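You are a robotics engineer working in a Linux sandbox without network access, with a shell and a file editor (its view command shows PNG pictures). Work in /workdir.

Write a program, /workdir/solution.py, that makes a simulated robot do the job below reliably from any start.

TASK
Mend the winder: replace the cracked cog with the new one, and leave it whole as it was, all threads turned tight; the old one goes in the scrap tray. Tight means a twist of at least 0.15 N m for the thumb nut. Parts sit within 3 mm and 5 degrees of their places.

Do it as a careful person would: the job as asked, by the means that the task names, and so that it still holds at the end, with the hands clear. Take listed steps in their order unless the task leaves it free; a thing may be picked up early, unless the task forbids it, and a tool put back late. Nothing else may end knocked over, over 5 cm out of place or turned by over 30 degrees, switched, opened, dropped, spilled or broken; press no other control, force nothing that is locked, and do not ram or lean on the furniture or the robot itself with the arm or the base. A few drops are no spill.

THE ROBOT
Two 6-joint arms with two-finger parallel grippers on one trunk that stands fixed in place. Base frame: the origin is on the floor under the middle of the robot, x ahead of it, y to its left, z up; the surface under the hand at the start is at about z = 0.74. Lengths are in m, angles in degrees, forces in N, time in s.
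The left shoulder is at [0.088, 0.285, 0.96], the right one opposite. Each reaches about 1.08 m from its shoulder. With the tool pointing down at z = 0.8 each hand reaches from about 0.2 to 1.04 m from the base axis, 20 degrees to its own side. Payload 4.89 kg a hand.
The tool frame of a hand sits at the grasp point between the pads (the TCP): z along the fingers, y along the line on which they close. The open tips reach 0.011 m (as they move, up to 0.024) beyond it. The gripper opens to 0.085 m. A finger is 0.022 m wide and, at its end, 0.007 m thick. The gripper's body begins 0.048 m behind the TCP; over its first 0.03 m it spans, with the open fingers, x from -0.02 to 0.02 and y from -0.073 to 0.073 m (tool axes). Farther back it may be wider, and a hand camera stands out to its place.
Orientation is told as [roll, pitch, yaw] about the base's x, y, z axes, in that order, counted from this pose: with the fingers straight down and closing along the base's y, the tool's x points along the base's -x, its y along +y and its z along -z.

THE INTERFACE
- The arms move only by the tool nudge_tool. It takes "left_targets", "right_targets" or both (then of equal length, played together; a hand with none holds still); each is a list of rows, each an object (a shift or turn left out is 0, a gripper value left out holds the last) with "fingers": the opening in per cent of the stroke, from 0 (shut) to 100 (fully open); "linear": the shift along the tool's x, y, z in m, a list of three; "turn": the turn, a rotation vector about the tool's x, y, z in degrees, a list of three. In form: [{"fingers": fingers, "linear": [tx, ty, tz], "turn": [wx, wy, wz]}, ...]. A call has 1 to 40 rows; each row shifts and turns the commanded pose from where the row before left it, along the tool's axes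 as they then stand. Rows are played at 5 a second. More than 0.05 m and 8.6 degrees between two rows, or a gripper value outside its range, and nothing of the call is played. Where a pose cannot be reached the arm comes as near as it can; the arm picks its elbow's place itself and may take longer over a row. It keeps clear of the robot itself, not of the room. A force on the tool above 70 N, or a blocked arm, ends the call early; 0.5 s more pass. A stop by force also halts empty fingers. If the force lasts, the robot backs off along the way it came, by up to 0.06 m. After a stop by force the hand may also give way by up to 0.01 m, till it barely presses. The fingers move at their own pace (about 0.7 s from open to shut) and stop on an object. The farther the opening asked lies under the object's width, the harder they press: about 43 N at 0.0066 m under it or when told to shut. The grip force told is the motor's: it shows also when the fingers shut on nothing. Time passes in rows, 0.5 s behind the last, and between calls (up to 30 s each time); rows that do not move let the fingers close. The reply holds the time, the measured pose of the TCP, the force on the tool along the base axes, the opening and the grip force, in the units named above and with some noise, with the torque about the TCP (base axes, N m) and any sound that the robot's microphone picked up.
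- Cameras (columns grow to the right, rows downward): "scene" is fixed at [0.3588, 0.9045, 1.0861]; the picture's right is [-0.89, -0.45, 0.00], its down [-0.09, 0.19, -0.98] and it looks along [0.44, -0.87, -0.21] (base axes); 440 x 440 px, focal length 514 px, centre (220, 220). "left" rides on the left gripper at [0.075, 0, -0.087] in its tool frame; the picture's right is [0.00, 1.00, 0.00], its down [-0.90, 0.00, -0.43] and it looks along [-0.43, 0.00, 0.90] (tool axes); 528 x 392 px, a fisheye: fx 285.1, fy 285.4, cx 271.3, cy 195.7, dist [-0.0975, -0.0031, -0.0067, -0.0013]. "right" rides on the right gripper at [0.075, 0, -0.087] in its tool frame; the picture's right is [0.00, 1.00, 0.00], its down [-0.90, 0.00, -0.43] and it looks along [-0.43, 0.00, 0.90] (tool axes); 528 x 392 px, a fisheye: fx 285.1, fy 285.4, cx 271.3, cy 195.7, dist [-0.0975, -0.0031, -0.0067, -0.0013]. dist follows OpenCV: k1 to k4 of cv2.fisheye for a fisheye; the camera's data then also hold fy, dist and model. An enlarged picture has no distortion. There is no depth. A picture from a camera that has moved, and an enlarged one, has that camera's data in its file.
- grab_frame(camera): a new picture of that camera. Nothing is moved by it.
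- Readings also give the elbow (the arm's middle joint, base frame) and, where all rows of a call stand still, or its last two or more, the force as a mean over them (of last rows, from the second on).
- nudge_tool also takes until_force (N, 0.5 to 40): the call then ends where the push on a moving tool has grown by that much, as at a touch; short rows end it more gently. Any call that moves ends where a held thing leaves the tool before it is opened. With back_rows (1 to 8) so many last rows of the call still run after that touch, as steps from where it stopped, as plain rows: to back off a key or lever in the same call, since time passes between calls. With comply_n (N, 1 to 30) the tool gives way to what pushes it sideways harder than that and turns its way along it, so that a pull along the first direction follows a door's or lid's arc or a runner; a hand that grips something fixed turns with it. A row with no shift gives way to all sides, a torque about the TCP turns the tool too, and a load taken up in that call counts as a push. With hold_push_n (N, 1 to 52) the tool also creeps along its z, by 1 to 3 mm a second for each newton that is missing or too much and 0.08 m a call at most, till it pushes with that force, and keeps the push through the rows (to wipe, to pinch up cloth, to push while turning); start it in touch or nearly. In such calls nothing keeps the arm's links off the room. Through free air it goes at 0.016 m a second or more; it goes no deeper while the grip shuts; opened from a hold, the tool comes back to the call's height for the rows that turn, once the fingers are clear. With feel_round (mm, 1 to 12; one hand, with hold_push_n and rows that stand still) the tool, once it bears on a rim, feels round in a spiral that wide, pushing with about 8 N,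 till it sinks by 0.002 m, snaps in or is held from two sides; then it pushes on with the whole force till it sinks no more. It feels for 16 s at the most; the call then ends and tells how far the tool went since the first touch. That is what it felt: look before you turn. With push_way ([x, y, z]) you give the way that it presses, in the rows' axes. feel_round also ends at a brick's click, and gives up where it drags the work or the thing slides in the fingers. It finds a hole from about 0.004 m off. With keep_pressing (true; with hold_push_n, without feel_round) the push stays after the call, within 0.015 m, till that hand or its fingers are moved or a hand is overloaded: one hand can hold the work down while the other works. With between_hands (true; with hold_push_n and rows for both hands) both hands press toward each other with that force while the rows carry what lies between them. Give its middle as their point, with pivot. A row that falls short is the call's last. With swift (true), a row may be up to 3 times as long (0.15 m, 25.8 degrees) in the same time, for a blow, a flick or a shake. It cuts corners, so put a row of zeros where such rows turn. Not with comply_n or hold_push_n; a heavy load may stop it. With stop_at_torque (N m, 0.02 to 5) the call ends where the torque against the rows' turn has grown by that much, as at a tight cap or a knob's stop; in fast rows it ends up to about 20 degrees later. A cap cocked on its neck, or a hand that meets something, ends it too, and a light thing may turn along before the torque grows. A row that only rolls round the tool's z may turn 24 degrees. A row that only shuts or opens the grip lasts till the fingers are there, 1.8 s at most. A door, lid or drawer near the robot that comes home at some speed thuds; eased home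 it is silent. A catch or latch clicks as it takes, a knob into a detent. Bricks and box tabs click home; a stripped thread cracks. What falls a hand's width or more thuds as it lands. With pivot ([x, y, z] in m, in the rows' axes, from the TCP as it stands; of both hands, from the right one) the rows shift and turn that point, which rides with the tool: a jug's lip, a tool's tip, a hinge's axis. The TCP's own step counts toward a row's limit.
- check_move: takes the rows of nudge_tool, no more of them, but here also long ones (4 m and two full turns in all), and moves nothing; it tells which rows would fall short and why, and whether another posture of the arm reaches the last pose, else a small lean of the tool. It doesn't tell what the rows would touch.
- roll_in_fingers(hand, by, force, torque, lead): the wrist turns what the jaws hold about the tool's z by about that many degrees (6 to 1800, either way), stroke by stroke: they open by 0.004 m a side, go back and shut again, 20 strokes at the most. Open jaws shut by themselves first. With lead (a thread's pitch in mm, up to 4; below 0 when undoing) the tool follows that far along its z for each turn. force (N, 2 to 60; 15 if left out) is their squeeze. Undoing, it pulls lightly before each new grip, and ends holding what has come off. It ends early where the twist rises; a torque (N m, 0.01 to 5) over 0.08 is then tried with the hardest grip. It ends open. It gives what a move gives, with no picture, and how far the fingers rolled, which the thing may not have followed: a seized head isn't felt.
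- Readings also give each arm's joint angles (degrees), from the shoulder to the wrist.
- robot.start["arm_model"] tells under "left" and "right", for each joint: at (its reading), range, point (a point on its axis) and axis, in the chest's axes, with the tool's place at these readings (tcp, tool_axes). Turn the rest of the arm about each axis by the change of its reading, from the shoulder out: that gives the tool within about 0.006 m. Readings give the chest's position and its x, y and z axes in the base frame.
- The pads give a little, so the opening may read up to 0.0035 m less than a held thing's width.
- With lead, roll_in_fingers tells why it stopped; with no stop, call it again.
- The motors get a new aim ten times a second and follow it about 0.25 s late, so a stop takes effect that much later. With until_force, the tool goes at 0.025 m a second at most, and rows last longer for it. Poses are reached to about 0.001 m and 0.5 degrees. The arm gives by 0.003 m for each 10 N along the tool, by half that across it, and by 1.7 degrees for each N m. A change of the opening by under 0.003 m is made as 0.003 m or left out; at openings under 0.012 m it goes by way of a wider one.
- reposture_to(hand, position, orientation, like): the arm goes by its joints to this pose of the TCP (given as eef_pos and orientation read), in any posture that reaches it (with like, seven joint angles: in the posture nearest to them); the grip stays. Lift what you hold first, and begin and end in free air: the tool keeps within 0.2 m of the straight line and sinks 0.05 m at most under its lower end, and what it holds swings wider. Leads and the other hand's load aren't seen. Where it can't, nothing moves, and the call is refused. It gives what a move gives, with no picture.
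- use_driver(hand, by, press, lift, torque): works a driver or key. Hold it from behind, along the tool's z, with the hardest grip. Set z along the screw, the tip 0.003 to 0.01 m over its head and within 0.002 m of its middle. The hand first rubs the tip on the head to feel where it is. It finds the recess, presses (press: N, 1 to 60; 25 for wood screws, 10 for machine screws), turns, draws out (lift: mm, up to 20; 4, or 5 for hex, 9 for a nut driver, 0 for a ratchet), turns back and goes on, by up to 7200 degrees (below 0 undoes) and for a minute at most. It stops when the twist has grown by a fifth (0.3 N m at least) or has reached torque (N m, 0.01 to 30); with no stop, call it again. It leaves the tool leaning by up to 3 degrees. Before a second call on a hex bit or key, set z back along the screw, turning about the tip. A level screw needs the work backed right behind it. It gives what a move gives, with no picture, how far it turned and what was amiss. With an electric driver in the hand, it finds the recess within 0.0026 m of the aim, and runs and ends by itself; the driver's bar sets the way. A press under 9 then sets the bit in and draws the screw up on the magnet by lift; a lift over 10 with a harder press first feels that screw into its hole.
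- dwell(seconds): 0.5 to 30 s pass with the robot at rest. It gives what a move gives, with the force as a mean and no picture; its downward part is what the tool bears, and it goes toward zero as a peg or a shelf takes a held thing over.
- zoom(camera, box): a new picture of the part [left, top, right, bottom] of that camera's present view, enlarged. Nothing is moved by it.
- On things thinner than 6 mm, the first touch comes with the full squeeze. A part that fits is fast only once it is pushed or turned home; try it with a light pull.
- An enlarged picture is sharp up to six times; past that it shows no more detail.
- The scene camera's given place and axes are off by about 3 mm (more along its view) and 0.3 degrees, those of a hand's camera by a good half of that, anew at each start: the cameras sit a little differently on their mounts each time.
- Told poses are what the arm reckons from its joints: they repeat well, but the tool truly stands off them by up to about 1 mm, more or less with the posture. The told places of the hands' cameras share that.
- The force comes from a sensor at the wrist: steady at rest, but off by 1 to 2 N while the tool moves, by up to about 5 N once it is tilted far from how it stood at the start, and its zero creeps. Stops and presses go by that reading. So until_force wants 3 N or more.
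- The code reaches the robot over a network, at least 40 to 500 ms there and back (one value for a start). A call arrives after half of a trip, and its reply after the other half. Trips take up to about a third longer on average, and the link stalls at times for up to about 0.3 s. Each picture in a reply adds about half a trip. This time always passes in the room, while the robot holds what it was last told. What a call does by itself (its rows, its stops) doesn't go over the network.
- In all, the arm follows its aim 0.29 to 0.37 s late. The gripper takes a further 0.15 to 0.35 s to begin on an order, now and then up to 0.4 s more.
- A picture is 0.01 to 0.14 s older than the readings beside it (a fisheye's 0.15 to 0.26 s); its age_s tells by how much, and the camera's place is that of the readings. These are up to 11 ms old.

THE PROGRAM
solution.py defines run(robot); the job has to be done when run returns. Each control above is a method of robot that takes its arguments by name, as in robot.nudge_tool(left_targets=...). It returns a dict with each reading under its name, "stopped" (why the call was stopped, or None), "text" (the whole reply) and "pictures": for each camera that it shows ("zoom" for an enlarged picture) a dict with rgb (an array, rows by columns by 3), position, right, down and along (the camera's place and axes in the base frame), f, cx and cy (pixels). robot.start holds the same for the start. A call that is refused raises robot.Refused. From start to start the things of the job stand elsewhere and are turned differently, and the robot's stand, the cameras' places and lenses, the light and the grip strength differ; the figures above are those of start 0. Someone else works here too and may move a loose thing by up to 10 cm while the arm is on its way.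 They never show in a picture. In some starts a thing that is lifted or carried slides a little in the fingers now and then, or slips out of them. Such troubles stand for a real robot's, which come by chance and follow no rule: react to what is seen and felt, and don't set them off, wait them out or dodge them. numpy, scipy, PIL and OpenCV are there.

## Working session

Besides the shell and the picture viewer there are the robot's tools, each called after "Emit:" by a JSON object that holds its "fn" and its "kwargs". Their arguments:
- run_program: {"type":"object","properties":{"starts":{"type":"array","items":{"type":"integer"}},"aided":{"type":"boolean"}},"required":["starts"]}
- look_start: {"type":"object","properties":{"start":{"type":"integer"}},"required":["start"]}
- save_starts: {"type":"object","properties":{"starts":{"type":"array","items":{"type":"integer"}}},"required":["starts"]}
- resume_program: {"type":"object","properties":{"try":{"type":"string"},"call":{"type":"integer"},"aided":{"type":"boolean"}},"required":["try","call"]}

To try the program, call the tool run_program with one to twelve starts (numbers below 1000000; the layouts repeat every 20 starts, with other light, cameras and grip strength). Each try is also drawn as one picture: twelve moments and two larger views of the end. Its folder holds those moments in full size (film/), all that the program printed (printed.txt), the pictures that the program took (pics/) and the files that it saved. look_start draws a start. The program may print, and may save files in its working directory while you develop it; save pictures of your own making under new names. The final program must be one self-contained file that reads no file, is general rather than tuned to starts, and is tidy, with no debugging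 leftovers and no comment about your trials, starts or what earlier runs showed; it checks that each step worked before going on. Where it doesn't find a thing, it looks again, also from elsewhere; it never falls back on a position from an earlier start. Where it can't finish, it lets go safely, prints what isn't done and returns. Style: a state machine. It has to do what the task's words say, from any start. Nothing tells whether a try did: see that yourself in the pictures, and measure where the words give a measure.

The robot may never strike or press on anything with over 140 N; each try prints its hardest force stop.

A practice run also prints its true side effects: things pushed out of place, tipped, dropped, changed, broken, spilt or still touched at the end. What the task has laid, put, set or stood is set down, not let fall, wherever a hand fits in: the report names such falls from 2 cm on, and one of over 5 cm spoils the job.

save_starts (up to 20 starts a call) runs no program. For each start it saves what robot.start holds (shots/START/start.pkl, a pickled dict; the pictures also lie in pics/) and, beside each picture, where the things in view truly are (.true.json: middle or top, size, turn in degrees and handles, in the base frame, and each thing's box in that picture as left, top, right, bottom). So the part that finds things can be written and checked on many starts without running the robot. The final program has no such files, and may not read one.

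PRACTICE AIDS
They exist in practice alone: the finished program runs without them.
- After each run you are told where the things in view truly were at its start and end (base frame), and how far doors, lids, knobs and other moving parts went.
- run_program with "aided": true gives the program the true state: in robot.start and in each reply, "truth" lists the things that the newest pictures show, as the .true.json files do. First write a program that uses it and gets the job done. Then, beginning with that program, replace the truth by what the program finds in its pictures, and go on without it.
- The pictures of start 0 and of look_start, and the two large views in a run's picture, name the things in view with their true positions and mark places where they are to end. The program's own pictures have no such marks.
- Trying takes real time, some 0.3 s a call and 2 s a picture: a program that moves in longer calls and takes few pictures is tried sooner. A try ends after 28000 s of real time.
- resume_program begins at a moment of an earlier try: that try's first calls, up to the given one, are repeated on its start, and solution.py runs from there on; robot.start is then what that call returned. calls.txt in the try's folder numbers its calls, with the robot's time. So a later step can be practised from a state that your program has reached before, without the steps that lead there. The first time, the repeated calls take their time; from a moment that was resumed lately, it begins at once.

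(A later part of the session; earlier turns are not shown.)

```bash
cd /workdir; cat dev/src/c_vision.py dev/src/z_dev.py; cat dev/build.py; cat /tmp/o_drop.py
```

```text
# ---------------------------------------------------------------- pictures

HUES = {"teal": (172, 36, 0.22), "red": (6, 14, 0.42), "orange": (27, 10, 0.5), "yellow": (46, 12, 0.2),
        "tan": (36, 10, 0.18)}  # middle and half width of the hue, least saturation
ALIKE = {"yellow": ["tan"], "tan": ["yellow", "orange", "cream"], "white": ["cream"], "cream": ["white"]}


class View:
    """One picture with its camera and the gripper that shows in it."""

    def __init__(self, picture, mount=np.eye(4), gripper=None):
        self.rgb = np.ascontiguousarray(picture["rgb"])
        self.told = np.eye(4)
        self.told[:3] = np.array([picture[key] for key in ("right", "down", "along", "position")]).T
        self.told[:3, :3] = Rotation.from_matrix(self.told[:3, :3]).as_matrix()
        self.T = self.told @ mount
        self.focal = np.array([picture["f"], picture.get("fy", picture["f"])])
        self.centre = np.array([picture["cx"], picture["cy"]]) - 0.5
        self.dist = picture["dist"] if picture.get("model") == "fisheye" else None
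        self.gripper = gripper
        self._slopes, self._hsv = {}, None

    @property
    def eye(self):
        return self.T[:3, 3]

    def bend(self, angle):
        return angle * np.polyval([*self.dist[::-1], 1], angle * angle)

    def project(self, points, T=None):
        p = apply(inverse(self.T if T is None else T), points)
        if self.dist is None:
            return self.centre + self.focal * p[..., :2] / np.maximum(p[..., 2:], 1e-6)
        r = norm(p[..., :2]) + 1e-12
        angle = np.minimum(np.arctan2(r, p[..., 2]), 1.3)
        return self.centre + self.focal * p[..., :2] * (self.bend(angle) / r)[..., None]

    def rays(self, pixels):
        p = (np.asarray(pixels, float) - self.centre) / self.focal
        if self.dist is not None:
            angles = np.linspace(0, 1.3, 400)
            r = norm(p) + 1e-12
            p = p * (np.tan(np.interp(r, self.bend(angles), angles)) / r)[..., None]
        return unit(np.concatenate([p, np.ones_like(p[..., :1])], -1) @ self.T[:3, :3].T)

    def on_level(self, pixels, z):
        rays = self.rays(pixels)
        return self.eye + rays * ((z - self.eye[2]) / np.minimum(rays[..., 2], -0.02))[..., None]

    def sees(self, points, bodies=(), border=3):
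        """Which points lie in the picture and are hidden neither by a body nor by the gripper."""
        uv = self.project(points)
        seen = ((uv > border) & (uv < np.array(self.rgb.shape[1::-1]) - 1 - border)).all(-1)
        seen &= unit(points - self.eye) @ self.T[:3, 2] > 0.55
        for body in [*bodies, self.gripper]:
            if body is not None and seen.any():
                seen[seen] = ~body.hides(points[seen], self.eye)
        return seen

    def pixel_size(self, point):
        return norm(point - self.eye) / self.focal[0]

    def slopes(self, blur):
        """Products of the colour gradients (xx, xy, yy) at this blur, in units of the grain."""
        blur = round(max(blur, 1.0) * 2) / 2
        if blur not in self._slopes:
            log = np.log(cv2.GaussianBlur(self.rgb.astype(np.float32), (0, 0), blur) + 25)
            colour = log - 0.4 * log.mean(2, keepdims=True)
            dx, dy = (cv2.Scharr(colour, -1, i, 1 - i) * blur / 32 for i in (1, 0))
            products = np.dstack([(a * b).sum(2) for a, b in ((dx, dx), (dx, dy), (dy, dy))])
            grain = np.quantile(products[::3, ::3, 0] + products[::3, ::3, 2], 0.4)
            self._slopes[blur] = products / (2.5 * grain + 0.006 ** 2)
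        return self._slopes[blur]

    def edge_strength(self, uv, normal, blur):
        """How strong an edge with this normal is at these pixels; about 1 is the faintest that counts."""
        xx, xy, yy = np.moveaxis(sample(self.slopes(blur), uv), -1, 0)
        nx, ny = normal[..., 0], normal[..., 1]
        across = xx * nx * nx + 2 * xy * nx * ny + yy * ny * ny
        return np.sqrt(np.maximum(across - 2 * (xx + yy - across), 0))

    def silhouette(self, bodies):
        """The pixels that these bodies cover."""
        mask = np.zeros(self.rgb.shape[:2], np.uint8)
        for body in bodies:
            for skin in body.shape.skins:
                points = apply(body.T, skin)
                uv = self.project(points[unit(points - self.eye) @ self.T[:3, 2] > 0.3])
                if len(uv) > 2:
                    cv2.fillConvexPoly(mask, cv2.convexHull(np.round(uv).astype(np.int32)), 1)
        return cv2.dilate(mask, np.ones((5, 5))) > 0

    def colours(self):
        """Hue, saturation and brightness relative to the table's colour, and the pixels that are of use."""
        if self._hsv is None:
            rgb = cv2.GaussianBlur(self.rgb.astype(np.float32), (0, 0), 0.8) + 1
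            rays = self.rays(np.dstack(np.meshgrid(np.arange(rgb.shape[1]), np.arange(rgb.shape[0]))))
            usable = (rays @ self.T[:3, 2] > 0.58) & (rays[..., 2] < -0.3) & ~self.silhouette([self.gripper])
            pixels = rgb[usable]
            pixels = pixels[pixels.max(1) > np.quantile(pixels.max(1), 0.25)]
            saturation = 1 - pixels.min(1) / pixels.max(1)
            white = np.median(pixels[saturation < np.quantile(saturation, 0.7)], axis=0)
            self._hsv = *cv2.split(cv2.cvtColor(rgb / white, cv2.COLOR_RGB2HSV)), usable
        return self._hsv

    def lustre(self, pale, scene):
        """How much brighter each pixel is than the lit table round it, or than the gear."""
        table, gear = pale & ~self.silhouette(scene), pale & self.silhouette([b for b in scene if b.shape is GEAR])
        blue = cv2.GaussianBlur(self.rgb[..., 2].astype(np.float32), (0, 0), 1.0) + 1
        sums = cv2.GaussianBlur(np.dstack([blue * table, table])[::4, ::4], (0, 0), 4) + 1e-4
        level = np.where(table[::4, ::4], blue[::4, ::4], sums[..., 0] / sums[..., 1])
        level = cv2.morphologyEx(np.clip(level, 1, 255).astype(np.uint8), cv2.MORPH_CLOSE, np.ones((9, 9)))
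        level = cv2.resize(cv2.medianBlur(level, 19).astype(np.float32), blue.shape[::-1])
        if gear.any():
            level[gear] = np.quantile(blue[gear], 0.6)
        return blue / level

    def likeness(self, colour, scene):
        """For each pixel, from -1 to 1, whether it has this colour; 0 where a known thing could be the cause."""
        if colour == "print":
            return np.maximum(self.likeness("teal", scene), 0)
        hue, saturation, value, usable = self.colours()
        if colour in HUES:
            middle, width, least = HUES[colour]
            like = np.minimum((width - abs(wrap(hue - middle))) / 3, (saturation - least) / 0.08)
            like = np.minimum(like, (value - 0.12) / 0.08)
            if colour == "yellow":
                like = np.where(value > 1.1, np.maximum(like, 0), like)
        elif colour == "black":
            like = np.minimum((0.52 - value) / 0.12, (0.42 - saturation) / 0.1)
        else:
            like = np.minimum((0.3 - saturation) / 0.08, (value - 0.7) / 0.15)
            brighter = np.clip((self.lustre(usable & (like > 0), scene) - 1.1) / 0.06, -1, 1)
            crisp = cv2.dilate(np.sqrt(self.slopes(1.5)[..., ::2].sum(2)), np.ones((15, 15))) / 3 - 1
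            like = np.minimum(like, np.minimum(0.4 + 0.6 * brighter, crisp) if colour == "white" else 0.4 + 0.3 * brighter)
        like = np.clip(like, -0.6, 1).astype(np.float32)
        if colour == "yellow":
            like = np.where(self.silhouette([b for b in scene if b.shape is COVER]), like * (saturation > 0.3), like)
        doubles = [body for body in scene if set(body.shape.colours) & {"paper", colour, *ALIKE.get(colour, ())}]
        return np.where(self.silhouette(doubles), np.minimum(like, 0), like) * usable


def sample(image, uv):
    """The image's values at these pixels."""
    flat = uv.reshape(-1, 2).astype(np.float32)
    grid = np.resize(flat, (len(flat) // 1024 + 1, 1024, 2))
    values = cv2.remap(image, grid, None, cv2.INTER_LINEAR)
    return values.reshape(-1, *image.shape[2:])[:len(flat)].reshape(*uv.shape[:-1], *image.shape[2:])


# ---------------------------------------------------------------- fitting shapes to edges

def visible_edges(view, bodies, scene, most=700):
    """Points on the bodies' edges that the view should show, with their normals in the picture."""
    points, along = [], []
    for body in bodies:
        rows = body.shape.edges(apply(inverse(body.T), view.eye))
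        points.append(apply(body.T, rows[:, :3]))
        along.append(rows[:, 3:] @ body.T[:3, :3].T)
    points, along = np.vstack(points), np.vstack(along)
    seen = view.sees(points, [*bodies, *(body for body in scene if body not in bodies)])
    seen &= abs((unit(points - view.eye) * along).sum(1)) < 0.97
    keep = np.flatnonzero(seen)[::int(seen.sum() / most) + 1]
    points, along = points[keep], along[keep]
    tangent = unit(view.project(points + 0.1 * MM * along) - view.project(points))
    return points, tangent[:, ::-1] * [1, -1]


def match_edges(view, points, normals, reach):
    """For each point, the offset (pixels) and the weight of the best edge within reach (pixels)."""
    steps = np.linspace(-1.25, 1.25, 31) * reach
    uv = view.project(points)[:, None] + steps[:, None] * normals[:, None]
    strength = view.edge_strength(uv, normals[:, None], min(reach / 4, 2.5))
    before, here, after = strength[:, :-2], strength[:, 1:-1], strength[:, 2:]
    peaks = (here >= before) & (here > after) & (here > 1)
    merit = peaks * here / (here + 3) * np.exp(-(steps[1:-1] / reach) ** 2)
    best = (np.arange(len(points)), merit.argmax(1))
    bend = np.minimum(before[best] - 2 * here[best] + after[best], -1e-6)
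    offset = steps[1:-1][best[1]] + np.clip((before[best] - after[best]) / (2 * bend), -1, 1) * (steps[1] - steps[0])
    return offset, peaks[best] * here[best] / (here[best] + 3)


def move_bodies(bodies, motion, centre):
    for body in bodies:
        body.T = shifted(turned(body.T, motion[3:], centre), motion[:3] * MM)


def sweep(views, bodies, scene, span, yaws=(0,)):
    """Move the bodies, level and by up to span, to where their edges suit the pictures best."""
    centre = bodies[0].position.copy()
    step = max(span / 14, 0.4 * MM, 0.8 * min(view.pixel_size(centre) for view in views))
    axis = np.arange(-np.ceil(span / step), np.ceil(span / step) + 1) * step
    shifts = np.stack(np.meshgrid(axis, axis, [0]), -1).reshape(-1, 3)
    merit = np.zeros((len(yaws), len(shifts)))
    for view in views:
        points, normals = visible_edges(view, bodies, scene, most=350)
        for i, yaw in enumerate(yaws if len(points) else ()):
            spun = apply(turned(np.eye(4), yaw * UP, centre), points)
            strength = view.edge_strength(view.project(spun + shifts[:, None]), normals,
                                          0.55 * step / view.pixel_size(centre))
            merit[i] += (strength / (strength + 4)).sum(1)
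    i, j = np.unravel_index(merit.argmax(), merit.shape)
    move_bodies(bodies, np.array([*shifts[j] / MM, 0, 0, yaws[i]]), centre)


def fit(views, bodies, scene, freedom, axes=np.eye(3), reaches=(1.6, 1.2, 0.9, 0.7, 0.5, 0.5), mount=None):
    """Move the bodies as one till their edges lie on those in the pictures.

    `freedom` tells how far they may be off, in mm and degrees along and about `axes`.  With
    `mount` (the same for the camera) the views' cameras are corrected as well.  Returns the
    share of the edges that the pictures show.
    """
    spread = np.concatenate([freedom, np.zeros(6) if mount is None else mount]) + 1e-6
    total, share = np.zeros(12), 0.0
    to_base = np.kron(np.eye(2), axes)
    centre = bodies[0].middle
    for reach in reaches:
        normal, gradient = np.diag(spread ** -2.0), -total / spread ** 2
        shown = count = 0
        for view in views:
            points, normals = visible_edges(view, bodies, scene)
            if len(points) < 8:
                continue
            size = view.pixel_size(centre) / MM
            window = max(reach / size, 1.5 + reach)
            offset, weight = match_edges(view, points, normals, window)
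            shown += np.sum((weight > 0) & (abs(offset) < max(0.35 / size, 0.9)))
            count += len(points)
            uv, columns = view.project(points), []
            for k, small in enumerate(0.01 * np.eye(12)):
                if spread[k] < 1e-5:
                    moved = uv
                elif k < 6:
                    motion = to_base @ small[:6]
                    moved = view.project(apply(shifted(turned(np.eye(4), motion[3:], centre), motion[:3] * MM), points))
                else:
                    moved = view.project(points, view.T @ pose(small[6:9] * MM, small[9:]))
                columns.append(((moved - uv) * normals).sum(1) / 0.01)
            slope = np.array(columns).T
            weight = weight / (1 + (2 * offset / window) ** 2) ** 2 / max(0.35 / size, 1.0) ** 2
            normal += slope.T @ (slope * weight[:, None])
            gradient += slope.T @ (offset * weight)
        step = np.linalg.solve(normal, gradient)
        total += step
        move_bodies(bodies, to_base @ step[:6], centre)
        for view in views:
            view.T = view.T @ pose(step[6:9] * MM, step[9:])
        share = shown / max(count, 30)
    return share


def evidence(views, body, scene):
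    """By how many edge points the pictures, each on its own, speak for the body's pose; and the share shown."""
    T, shown, count = body.T, 0, 0
    for view in views:
        points = len(visible_edges(view, [body], scene)[0])
        shown += points * fit([view], [body], scene, [0.7, 0.7, 0, 0, 0, 0], reaches=(1.2, 0.8, 0.5))
        count += points
        body.T = T
    return shown - 0.3 * count, shown / max(count, 30)


def fit_mount(pairs, bodies):
    """Fit the bodies and the camera's mount together to pairs of pictures taken from several sides."""
    rows, places, start = [], [], bodies[0].T
    for pair in pairs:
        carry(bodies, start)
        sweep(pair, bodies, bodies, 9 * MM, (-0.7, 0, 0.7))
        fit(pair, bodies, bodies, [3, 3, 2, 0, 0, 1], reaches=(2, 1.5, 1.2, 1, 0.8))
        rows.append(np.hstack([np.eye(3)[:, :2], -pair[0].T[:3, :3]]))
        places.append(bodies[0].position - TABLE_Z * UP)
    x, y, *offset = np.linalg.lstsq(np.vstack(rows), np.concatenate(places), rcond=None)[0]
    carry(bodies, upright((x, y, TABLE_Z), yaw_of(bodies[0].T)))
    views = [view for pair in pairs for view in pair]
    for view in views:
        view.T = view.T @ pose(offset)
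    return fit(views, bodies, bodies, [3, 3, 0, 0, 0, 1], reaches=(2, 1.6, 1.3, 1, 0.8, 0.6, 0.5, 0.5),
               mount=[2, 2, 3, 0.3, 0.3, 0.3])




# ================================================================ DEV HOOKS
import json, pickle, time, traceback, base64, zlib
np.set_printoptions(precision=2, suppress=True, linewidth=220)
_log = open("log.txt", "w")
def log(*a): print(*a, file=_log, flush=True)
DEV = dict(calls=0, t=0, pic=0, truth={}, job=None)
OPTS = {}
#OPTS#
class Proxy:
    def __init__(s, r): s._r = r; s.start = r.start; s.Refused = r.Refused
    def __getattr__(s, n):
        f = getattr(s._r, n)
        def g(**k):
            r = f(**k); DEV["calls"] += 1; DEV["t"] = r.get("t", DEV["t"])
            if r.get("truth"): DEV["truth"] = r["truth"]
            return r
        return g
def ptxt(T): return f"({T[0,3]*1e3:.1f},{T[1,3]*1e3:.1f},{T[2,3]*1e3:.1f}) yaw {yaw_of(T):.1f} tilt {tilt_of(T):.1f}"
def wrapm(cls, name, after):
    f = getattr(cls, name)
    def g(self, *a, **k):
        t = time.process_time(); r = f(self, *a, **k); after(self, r, time.process_time() - t, *a, **k); return r
    g.__name__ = name; setattr(cls, name, g)
def _play(s, r, dt, rows, **o):
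    ex = " | ".join(l for l in s.text.split("\n") if l.startswith(("heard", "the left", "the right")))
    if o or s.stopped or ex or OPTS.get("verbose") or len(rows) in (4, 5):
        e = (s.tool - s.aim)[:3, 3] * 1e3
        log(f"      play#{DEV['calls']} {len(rows)} {o or ''} tool {s.tool[:3,3]*1e3} yaw {lean_and_yaw(s.tool)[2]:.1f} e {e} F {s.force} M {s.moment} w {s.opening*1e3:.1f}", (s.stopped or "")[:18], (s.stopped or "")[30:60], ex[:90])
wrapm(Arm, "play", _play)
def _look(s, v, dt, point=None, size=None):
    DEV["pic"] += 1; v.tag = f"p{DEV['pic']:03d}"
    j = DEV["job"]
    d = {k: x for k, x in v.__dict__.items() if k in ("told", "T", "focal", "centre", "dist")}
    cv2.imwrite(v.tag + ".png", v.rgb[:, :, ::-1])
    pickle.dump(dict(view=d, tool=s.tool, w=float(s.opening), side=s.side, truth=DEV["truth"], state=DEV.get("state"), held=s.held and s.held.name, scene={b.name: (b.T, getattr(b, "seated", None)) for b in j.bench.scene}), open(v.tag + ".pkl", "wb"))
wrapm(Arm, "look", _look)
_fit = fit
def fit(views, bodies, scene, freedom, *a, **k):
    T0 = bodies[0].T; r = _fit(views, bodies, scene, freedom, *a, **k); DEV.setdefault("shares", []).append(round(float(r), 2)); return r
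def shares(): r = DEV.get("shares", []); DEV["shares"] = []; return r
def tags(vs): return ",".join(v.tag for v in vs)
wrapm(Bench, "measure", lambda s, r, dt, b, v, *a: log(f"    measure {b[0].name} {tags(v)} {r} {shares()} {ptxt(b[0].T)} {dt:.1f}s"))
wrapm(Bench, "find", lambda s, r, dt, b, v, *a: log(f"    find {b[0].name} {tags(v)} {r} {shares()} {ptxt(b[0].T)} {dt:.1f}s"))
wrapm(Bench, "missing", lambda s, r, dt, v, a: log(f"    missing {v.tag} {[b[0].name for b in r]} {shares()} {dt:.1f}s"))
TN = {"crank": "crank", "core": "yarn core", "left nut": "thumb nut", "right nut": "thumb nut", "cover": "gear cover", "old cog": "cracked cog", "new cog": "cog"}
def truth_of(p):
    c = [t for t in DEV["truth"] if t["name"] == TN[p.name]]
    return c and (lambda t: f"TRUE {np.array(t['centre'])*1e3} yaw {t['yaw']} tilt {t['tilt']} z {t['foot_top_z']}")(min(c, key=lambda t: norm(np.array(t["centre"]) - p.middle)))
wrapm(Bench, "spots", lambda s, r, dt, p, v: log(f"    spots {p.name} {tags(v)} {[(x*1e3).round().tolist() for x in r]} {truth_of(p)} {dt:.1f}s"))
wrapm(Bench, "identify", lambda s, r, dt, p, spot, w, c: log(f"    identify {p.name} {tags(w)} spot {spot*1e3} {r} {sorted(shares())[::-1][:4]} rate {s.template([p], w).rate(p.T[None])} {ptxt(p.T)} mid {(p.points.min(0)+p.points.max(0))*500} seated {p.seated} {truth_of(p)} {dt:.1f}s"))
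wrapm(Bench, "measure_grip", lambda s, r, dt, arm, g, v: log(f"    grip {tags(v)} {r} {shares()} off {ptxt(g.T @ arm.in_hand)} {dt:.1f}s"))
wrapm(Bench, "grasp", lambda s, r, dt, arm, p, u=False: log(f"    grasp {arm.side} {u}", r and (r.pinch.point, r.upright, lean_and_yaw(p.T @ r.T)), f"{dt:.1f}s"))
wrapm(Bench, "free_place", lambda s, r, dt, *a: log(f"    place", r is not None and ptxt(inverse(s.base.T) @ r), f"{dt:.1f}s"))
wrapm(Arm, "tug", lambda s, r, dt: log("    tug", r))
_play0 = Arm.play
def _play_drop(s, rows, **o):
    """simulated slips: open the fingers part way through a carry"""
    import random
    rnd = DEV.setdefault("rnd", random.Random(int(abs(DEV["start"]["left_eef_pos"][0]) * 1e4) + OPTS.get("seed", 0)))
    p = OPTS.get("drop", 0) * (DEV.get("dropped", {}).get(len(DEV["job"].steps), 0) < 1)
    if s.held and not o and len(rows) > 4 and DEV.get("state") in ("put_down", "fit_part", "scrap") and rnd.random() < p:
        DEV.setdefault("dropped", {})[len(DEV["job"].steps)] = 1
        k = rnd.randrange(min(len(rows), 38) - 1); rows = [dict(r) for r in rows[:k + 3]]; rows[k]["fingers"] = s.per_cent(s.opening + 0.008)
        held = s.held; _play0(s, rows); s.aim = s.tool
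        log(f"   INJECT row {k}"); raise Dropped("injected")
    return _play0(s, rows, **o)
Arm.play = _play_drop
def snapshot(j):
    b = j.bench
    arms = {a.side: dict(aim=a.aim, mount=a.mount, held=a.held and a.held.name, in_hand=a.in_hand, grip_width=a.grip_width) for a in (j.left, j.right)}
    return dict(arms=arms, arm=j.arm.side, steps=list(j.steps), task=j.task, part=j.part and j.part.name, tries=j.tries, secured=j.secured, calls=DEV["calls"],
                grasp=j.grasp and (j.part.kind.pinches.index(j.grasp.pinch) if j.grasp.pinch in j.part.kind.pinches else 0, j.grasp.T, j.grasp.upright, j.grasp.play), off=zlib.compress(np.minimum(b.inland/.003,60).astype(np.uint8).tobytes()), untouched={n: p.untouched for n, p in b.parts.items()},
                scene=[(x.name, x.T, getattr(x, "seat", None), getattr(x, "seated", None)) for x in b.scene], start=DEV["start"])
def restore(j, d):
    b = j.bench; allb = {x.name: x for x in [b.base, b.gear, b.tray, b.leaflet, *b.parts.values()]}
    b.scene = []
    for n, T, seat, seated in d["scene"]:
        x = allb[n]; x.T = T; b.scene.append(x)
        if seat is not None: x.seat, x.seated = seat, seated
    b.inland = np.frombuffer(zlib.decompress(d["off"]), np.uint8).reshape(Terrain.SIZE) * .003; j.secured = d["secured"]
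    for n, u in d["untouched"].items(): b.parts[n].untouched = u
    for a in (j.left, j.right):
        e = d["arms"][a.side]; a.aim, a.mount, a.in_hand, a.grip_width = e["aim"], e["mount"], e["in_hand"], e["grip_width"]; a.held = e["held"] and allb[e["held"]]; a.tool = a.aim
    j.arm = getattr(j, d["arm"]); j.steps, j.task, j.tries = d["steps"], d["task"], d["tries"]; j.part = d["part"] and allb[d["part"]]
    if d["grasp"]: j.grasp = Grasp(j.part.kind.pinches[d["grasp"][0]], *d["grasp"][1:])
    DEV["calls"] = d["calls"]
def _jobrun(self):
    DEV["job"] = self; state = self.survey; snaps = {}
    if "resume" in OPTS:
        restore(self, OPTS["resume"]); state = getattr(self, OPTS["resume"]["state"]); self.arm.rest()
    while state:
        DEV["state"] = state.__name__
        log(f"[#{DEV['calls']} t{DEV['t']:.0f}] {state.__name__} {self.task} {self.part and self.part.name} {self.arm.side} tries {self.tries}")
        snaps[DEV["calls"]] = dict(snapshot(self), state=state.__name__); pickle.dump(snaps, open("snaps.pkl", "wb"))
        try:
            h = OPTS.get("hook") and OPTS["hook"](self, state.__name__)
            if h == "stop": return
            state = h or state()
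        except Dropped as e:
            log("   DROPPED", e, ptxt(self.part.T)); state = self.recover
    log("FINISHED", f"t{DEV['t']:.0f}")
Job.run = _jobrun
_run = run
def run(robot):
    p = Proxy(robot)
    if "resume" in OPTS: p.start = OPTS["resume"]["start"]
    DEV["start"] = {k: x for k, x in p.start.items() if k not in ("pictures", "truth")}
    DEV["start"]["pictures"] = {c: dict(p.start["pictures"][c], rgb=np.zeros((392, 528, 0), np.uint8)) for c in ("left", "right")}
    try: _run(p)
    except Exception:
        log(traceback.format_exc()); print(traceback.format_exc()[-600:])
"""build.py [final] [opts=file.py] [resume=rundir:call]"""
import sys,glob,pickle,base64,zlib
args=dict(a.split('=') if '=' in a else (a,1) for a in sys.argv[1:])
src=''.join(open(f).read() for f in sorted(glob.glob('/workdir/dev/src/[a-y]_*.py')))
if 'final' not in args:
    o=''
    if 'resume' in args:
        d,c=args['resume'].split(':'); snap=pickle.load(open(f'/workdir/runs/{d}/snaps.pkl','rb'))[int(c)]
        o+='OPTS["resume"]=pickle.loads(zlib.decompress(base64.b64decode("%s")))\n'%base64.b64encode(zlib.compress(pickle.dumps(snap))).decode()
        print('resume state',snap['state'],snap['part'])
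    if 'opts' in args: o+=open(args['opts']).read()
    src+=open('/workdir/dev/src/z_dev.py').read().replace('#OPTS#',o)
open('/workdir/solution.py','w').write(src); compile(src,'solution.py','exec'); print(len(src.split('\n')),'lines')
OPTS["drop"]=0.6
MOST_TRIES=16
def _hook(j,name):
    if name=="survey" and int(abs(DEV["start"]["left_eef_pos"][1])*1e4)%3==0:
        j.steps=[("take off","crank"),("take off","core"),("fit","core"),("fit","crank"),("take off","crank"),("fit","crank"),("take off","crank"),("fit","crank")]; OPTS["drop"]=0.9
OPTS["hook"]=_hook
```

```bash
cd /workdir; cat /tmp/snap.py /tmp/k6.py /tmp/h7.py /tmp/h4.py /tmp/k5.py; ls runs | tail -30; cat dev/ed.py
```

```text
import sys,zlib; sys.path.insert(0,'/tmp')
from h3 import *
_z=open('dev/src/z_dev.py').read(); DEV={}
exec(_z[_z.index('def restore'):_z.index('def _jobrun')])
class R: pass
def job_at(run,call):
    d=pickle.load(open(f'runs/{run}/snaps.pkl','rb'))[call]; r=R(); r.start=d['start']; j=Job(r); restore(j,d); return j
import sys; sys.path.insert(0,'/tmp')
from snap import *
j=job_at('022_start20',471); b,arm,g,p=j.bench,j.arm,j.grasp,j.part
print(ptxt(g.T),g.play,apply(inverse(g.T),g.point)*1e3, ptxt(g.T@arm.in_hand))
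for c,T in stances(p,g,arm.tool):
    T=shifted(T,(0.58,0.29,0)); tool=T@inverse(arm.in_hand); l=lift_for(tool,g)
    print(f'{c:.2f}',ptxt(T),lean_and_yaw(tool),f'{l*1e3:.1f}',has_room(shifted(tool,l*UP),g,apply(shifted(T,l*UP),p.shape.points),np.ones((1,3))*9),arm.reaches(tool,b.scene),b.can_stand(arm,g,T),b.can_take(arm,p,T))
import sys,time; sys.path.insert(0,'dev')
from vis import *
exec(source('abcdefg')); S=globals()
np.set_printoptions(precision=0,suppress=True,linewidth=200)
class R: pass
rng=np.random.default_rng(int(sys.argv[1]))
for it in range(int(sys.argv[2])):
    s=rng.integers(20)
    r=R(); r.start=pickle.load(open(f'shots/{s}/start.pkl','rb'))
    j=Job(r); b=j.bench; bs,tr=true_bodies(S,s)
    carry(b.winder,bs['base'].T); b.tray.T=bs['tray'].T; b.parts['new cog'].T=bs['new'].T
    t=tr['leaflet']; b.leaflet.T=upright([*t['centre'][:2],0.74],t['yaw']+90)@pose([-0.098,0,0])@LEAFLET_LEAN
    b.scene=b.winder+[b.tray,b.leaflet,b.parts['new cog']]
    V=[mkview(S,f'out/sv{s}/o{i}w') for i in range(4)]; b.map_table(V)
    k=rng.choice([0,0,1,2,2,3,3,5,5])
    for j.task,n in STEPS[:k]:
        p=j.part=b.parts[n]; arm=j.left; g=b.grasp(arm,p,True)
        arm.aim=arm.tool=p.T@g.T; arm.hold(p,inverse(g.T)); p.seated=False
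        p.T=b.free_place(arm,g,apply(b.base.T,(0, 0.29, 0) if p.kind is COVERS else (-0.125, p.seat[1, 3], 0)),j.left); arm.held=None
    j.task,n=STEPS[k]; p=j.part=b.parts[n]; p.seated=False
    rests=p.resting_turns().as_rotvec(degrees=True); ter=Terrain(b.others(p),0)
    while 1:
        T=upright(apply(b.base.T,(rng.uniform(-.15,.09),p.seat[1,3]+rng.uniform(-.07,.07),0)),rng.uniform(0,360))@pose(turn=rests[rng.integers(len(rests))])
        pts=apply(T,p.shape.points); T=shifted(T,ter.depth(pts)*UP); pts=apply(T,p.shape.points)
        h=ter.heights[Terrain.cells(pts)]
        if h.max()-h.min()<.003: break
    p.T=T; W=inverse(b.base.T)@T; out=f'{s} {n} at {W[:3,3]*1e3} tilt {tilt_of(T):.0f}:'; t0=time.time()
    for hop in range(5):
        g=None
        for u,arm in product((True,False),(j.left,j.right)):
            g=b.grasp(arm,p,u)
            if g: break
        if g is None: out+=' NOGRASP'; break
        if g.upright: out+=' up'; break
        off=apply(inverse(g.T),g.point)*1e3
        out+=f' [{arm.side[0]} sl{180-tilt_of(g.T):.0f} {lean_and_yaw(p.T@g.T)} x{off[0]:.0f} d{24-off[2]:.0f} pl{g.play}'
        arm.aim=arm.tool=p.T@g.T; arm.hold(p,inverse(g.T))
        T=b.free_place(arm,g,p.position,j.left); arm.held=None
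        if T is None: out+=' NOPLACE]'; break
        p.T=T; out+=f' -> t{tilt_of(T):.0f} {lean_and_yaw(T@g.T)}]'
    print(out,f'{time.time()-t0:.0f}s',flush=True)
import sys,re,glob; sys.path.insert(0,'/tmp')
from h3 import *
import h3
_ev=evidence; EV=[]
def ev(v,b,s):
    r=_ev(v,b,s); EV.append((round(r[0]),round(float(r[1]),2),round(tilt_of(b.T)))); return r
h3.S['evidence']=ev
cases=[]
for f in sorted(sum([glob.glob(f'runs/{a}/log.txt') for a in sys.argv[3:]],[])):
    seen=set()
    for l in open(f):
        m=re.match(r'\s+identify (.*?) p(\d+),.*spot \[(.*?)\] (True|False).*TRUE \[(.*?)\] yaw (\S+) tilt (\d+)',l)
        if m:
            spot=np.array(m[3].split(),float); tr=np.array(m[5].split(),float)
            key=(m[1],tuple(tr),tuple((spot/25).round()))
            if key not in seen: seen.add(key); cases.append((f.split('/')[1],int(m[2]),m[1],spot,tr,int(m[7])))
for run,k,name,spot,tr,tilt in cases[int(sys.argv[1])::int(sys.argv[2])]:
    b,p,W,C,d=case(run,k,name); t0=time.process_time(); EV.clear()
    r=b.identify(p,spot*1e-3,W,C); mid=(p.points.min(0)+p.points.max(0))*500
    e=norm((mid-tr)[:2]); ok=(r and e<6 and abs(tilt_of(p.T)-tilt)<5) or (not r and norm((spot-tr)[:2])>40)
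    print('ok ' if ok else 'BAD',run,k,name,f'spot off {norm(spot-tr):.0f}',r,f'e {mid-tr} tilt {tilt_of(p.T):.0f}/{tilt} rate {b.template([p],W).rate(p.T[None])[0]:.2f}' if r else '',sorted(set(EV))[::-1][:4],f'{time.process_time()-t0:.0f}s',flush=True)
import sys; sys.path.insert(0,'/tmp')
from h3 import *
store=pickle.load(open('/tmp/k2.pkl','rb'))
class R: pass
for s,k in ((0,96),(19,95),(12,137)):
    run=f'021_start{s}'; b,p,W,C,d=case(run,k,'crank'); p.T=store[run]; fit(C,[p],b.others(p),[3,3,3,8,8,8],reaches=(4,3,2,1.6,1.2,.9,.7))
    r=R(); r.start=pickle.load(open(f'shots/{s}/start.pkl','rb')); j=Job(r); b.inland=np.ones(Terrain.SIZE); out=run; t0=time.time(); print(b.way_out(p))
    for hop in range(5):
        g=None
        for u,arm in product((True,False),(j.left,j.right)):
            g=b.grasp(arm,p,u)
            if g: break
        if g is None: out+=' NOGRASP'; break
        if g.upright: out+=' up'; break
        off=apply(inverse(g.T),g.point)*1e3
        out+=f' [{arm.side[0]} {g.pinch.point}{g.pinch.closing} sl{180-tilt_of(g.T):.0f} {lean_and_yaw(p.T@g.T)} x{off[0]:.0f} d{24-off[2]:.0f} pl{g.play}'
        arm.aim=arm.tool=p.T@g.T; arm.hold(p,inverse(g.T))
        T=b.free_place(arm,g,p.position,j.left); arm.held=None
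        if T is None: out+=' NOPLACE]'; break
        p.T=T; out+=f' -> t{tilt_of(T):.0f} {lean_and_yaw(T@g.T)}]'
    print(out,f'{time.time()-t0:.0f}s',flush=True)
020_start1
020_start10
020_start11
020_start16
020_start2
020_start6
021_start0
021_start1
021_start12
021_start14
021_start15
021_start17
021_start18
021_start19
021_start4
021_start5
021_start7
021_start8
022_start20
022_start21
022_start22
022_start23
022_start24
022_start25
022_start26
022_start27
022_start28
022_start29
022_start30
022_start31
def edit(p,*pairs):
    p='/workdir/dev/src/'+p
    s=open(p).read()
    for a,b in pairs:
        assert s.count(a)==1,(p,a,s.count(a))
        s=s.replace(a,b)
    open(p,'w').write(s)
```

```bash
cd /workdir; tail -25 runs/022_start22/log.txt | cut -c1-260; echo; grep -n "slide_out" -A8 runs/022_start29/log.txt | head -60 | cut -c1-260
```

```text
[#266 t591] take take off cover left tries 1
      play#271 4 {'until_force': 6} tool [651.  109.7 798.5] yaw -90.4 e [ 0.51  0.03 -0.7 ] F [-1.  -0.8  0.4] M [ 0.11 -0.17 -0.03] w 68.5   
[#276 t604] lift take off cover left tries 1
      play#277 13 {'until_force': 8} tool [650.5 109.7 837.4] yaw -89.9 e [-0.23  0.13 -0.12] F [-0.9 -0.6 -1.5] M [ 0.09 -0.12 -0.03] w 48.0   
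[#277 t608] deliver take off cover left tries 1
[#277 t608] put_down take off cover left tries 1
    grasp left True ((0, 0, 4.5), True, array([  0. ,  -0. , -89.9])) 0.2s
    place (0.0,285.0,0.0) yaw 0.3 tilt 0.0 0.3s
   INJECT row 10
   DROPPED injected (650.8,281.3,816.7) yaw 0.1 tilt 0.2
[#278 t611] recover take off cover left tries 1
[#280 t614] search take off cover left tries 1
    spots cover p076,p077,p078 [[646.0, 267.0, 771.0], [490.0, 198.0, 826.0], [558.0, 280.0, 910.0], [307.0, 472.0, 767.0], [503.0, -25.0, 756.0], [720.0, 145.0, 788.0]] TRUE [646. 269. 771.] yaw -89.0 tilt 13 z [0.74, 0.802] 6.1s
    identify cover p079,p081,p083 spot [646.28 267.47 771.07] True [0.96, 0.96, 0.94, 0.94] rate [0.77] (646.5,251.6,779.3) yaw 1.2 tilt 167.8 mid [646.82 250.74 774.93] seated False TRUE [646. 269. 771.] yaw -89.0 tilt 13 z [0.74, 0.802] 12.0s
[#295 t643] judge take off cover left tries 2
[#295 t643] locate take off cover left tries 2
    grasp left True None 0.1s
    grasp right True None 0.1s
    grasp left False None 136.9s
    grasp right False None 144.8s
    grasp left True None 0.1s
    grasp right True None 0.1s
    grasp left False None 141.3s
    grasp right False None 145.7s
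[#295 t643] slide_out take off cover left tries 3

158:[#225 t580] slide_out take off cover left tries 3
159-      play#227 13 {'until_force': 3.5} tool [771.7 177.  807.5] yaw -0.1 e [0. 0. 0.] F [ 0.4 -0.2  0.9] M [0.05 0.05 0.02] w 0.0 stopped in row 13   the force on the tool changed 
160-      play#228 15 {'until_force': 6} tool [751.6 199.5 807.4] yaw -0.1 e [ 0.46  0.66 -0.14] F [ 1.  -0.7 -0.3] M [0.09 0.12 0.01] w 0.0   
161-      play#229 4  tool [750.9 199.2 857.6] yaw -0.1 e [-0.33  0.36  0.06] F [ 0.9 -0.1 -0.6] M [0.01 0.14 0.  ] w 0.0   
162-[#229 t626] search take off cover left tries 3
163-    spots cover p061,p062,p063 [[772.0, 297.0, 762.0], [795.0, 421.0, 757.0], [757.0, 239.0, 915.0], [476.0, 433.0, 832.0], [614.0, 99.0, 759.0], [347.0, 480.0, 764.0]] TRUE [772. 298. 762.] yaw -101.0 tilt 10 z [0.74, 0.784] 7.4s
164-    identify cover p064,p066,p068 spot [772.13 296.56 761.78] True [0.87, 0.87, 0.76, 0.76] rate [0.85] (771.8,297.9,766.7) yaw 169.1 tilt 168.9 mid [772.38 297.3  762.36] seated False TRUE [772. 298. 762.] yaw -101.0 tilt 10 z [0.74, 0.784] 12.8s
165-[#244 t664] judge take off cover left tries 4
166-[#244 t664] locate take off cover left tries 4
--
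175:[#244 t664] slide_out take off cover left tries 5
176-      play#246 13 {'until_force': 3.5} tool [771.7 177.7 807.6] yaw 0.2 e [0. 0. 0.] F [ 0.4 -0.1  1.5] M [0.   0.07 0.01] w 0.0 stopped in row 13   the force on the tool changed 
177-      play#247 15 {'until_force': 6} tool [750.9 199.1 807.3] yaw 0.2 e [-0.22 -0.43 -0.3 ] F [ 0.8 -0.6  0. ] M [0.06 0.11 0.  ] w 0.0   
178-      play#248 4  tool [751.  199.4 857.4] yaw 0.2 e [-0.04 -0.04 -0.2 ] F [ 0.9 -0.5 -1. ] M [ 0.06  0.13 -0.02] w 0.0   
179-[#248 t710] search take off cover left tries 5
180-    spots cover p070,p071,p072 [[771.0, 299.0, 760.0], [756.0, 235.0, 904.0], [537.0, 409.0, 871.0], [795.0, 664.0, 817.0], [387.0, 476.0, 777.0]] TRUE [771. 299. 762.] yaw -101.0 tilt 10 z [0.74, 0.783] 7.0s
181-    identify cover p073,p075,p077 spot [771.49 298.86 760.08] True [0.89, 0.89, 0.78, 0.78] rate [0.84] (771.1,299.4,766.4) yaw 168.6 tilt 169.2 mid [771.6  298.77 762.02] seated False TRUE [771. 299. 762.] yaw -101.0 tilt 10 z [0.74, 0.783] 12.2s
182-[#263 t748] judge take off cover left tries 6
183-[#263 t748] locate take off cover left tries 6
--
192:[#263 t748] slide_out take off cover left tries 7
193-      play#265 13 {'until_force': 3.5} tool [769.7 178.8 807.3] yaw 0.0 e [0. 0. 0.] F [ 0.7 -0.5  1. ] M [0.09 0.12 0.  ] w 0.0 stopped in row 13   the force on the tool changed 
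194-      play#266 15 {'until_force': 6} tool [749.  200.9 807.1] yaw 0.0 e [-0.2   0.2  -0.16] F [ 1.1 -0.6 -0.3] M [0.07 0.14 0.  ] w 0.0   
195-      play#267 4  tool [748.6 201.1 857.3] yaw 0.0 e [-0.6   0.31  0.04] F [ 0.8 -0.6 -1.1] M [ 0.07  0.1  -0.02] w 0.0   
196-[#267 t794] search take off cover left tries 7
197-    spots cover p079,p080,p081 [[770.0, 302.0, 761.0], [741.0, 174.0, 767.0], [796.0, 427.0, 744.0], [478.0, 432.0, 836.0], [824.0, 229.0, 902.0], [325.0, 492.0, 758.0]] TRUE [770. 301. 761.] yaw -102.0 tilt 10 z [0.74, 0.783] 6.9s
198-    identify cover p082,p084,p086 spot [770.37 302.24 760.53] True [0.76, 0.76, 0.75, 0.75] rate [0.86] (771.3,300.2,757.5) yaw -12.0 tilt 11.2 mid [770.69 300.88 761.83] seated False TRUE [770. 301. 761.] yaw -102.0 tilt 10 z [0.74, 0.783] 11.8s
199-[#282 t831] judge take off cover left tries 8
200-[#282 t831] locate take off cover left tries 8
--
500:[#642 t1712] slide_out fit crank left tries 4
501-      play#644 13 {'until_force': 3.5} tool [719.7 173.7 789.7] yaw 89.9 e [0. 0. 0.] F [ 0.6 -0.4  2.2] M [ 0.05  0.13 -0.01] w 0.0 stopped in row 13   the force on the tool changed 
502-      play#645 15 {'until_force': 6} tool [689.6 175.6 789.8] yaw 89.9 e [-0.2   0.05  0.15] F [ 0.9 -0.7  0.2] M [ 0.09  0.14 -0.02] w 0.0   
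503-      play#646 4  tool [689.2 175.7 839.9] yaw 90.0 e [-0.52  0.23  0.25] F [ 1.2 -0.2 -0.3] M [ 0.03  0.16 -0.02] w 0.0   
504-[#646 t1757] search fit crank left tries 4
505-    spots crank p165,p166,p167 [[718.0, 194.0, 764.0], [845.0, 199.0, 762.0], [862.0, 76.0, 769.0], [783.0, 228.0, 776.0], [821.0, 237.0, 764.0], [558.0, -127.0, 766.0], [745.0, -158.0, 777.0]] TRUE [721. 196. 751.] yaw -60.0 tilt 90 z [0.734, 0.767] 7.9s
506-    identify crank p168,p170,p172 spot [717.65 193.92 763.85] True [0.83, 0.77, 0.71, 0.64] rate [1.03] (708.6,168.7,753.7) yaw 29.5 tilt 89.9 mid [710.77 195.26 753.13] seated False TRUE [721. 196. 751.] yaw -60.0 tilt 90 z [0.734, 0.767] 23.4s
507-[#661 t1798] judge fit crank left tries 5
508-[#661 t1798] locate fit crank left tries 5
```

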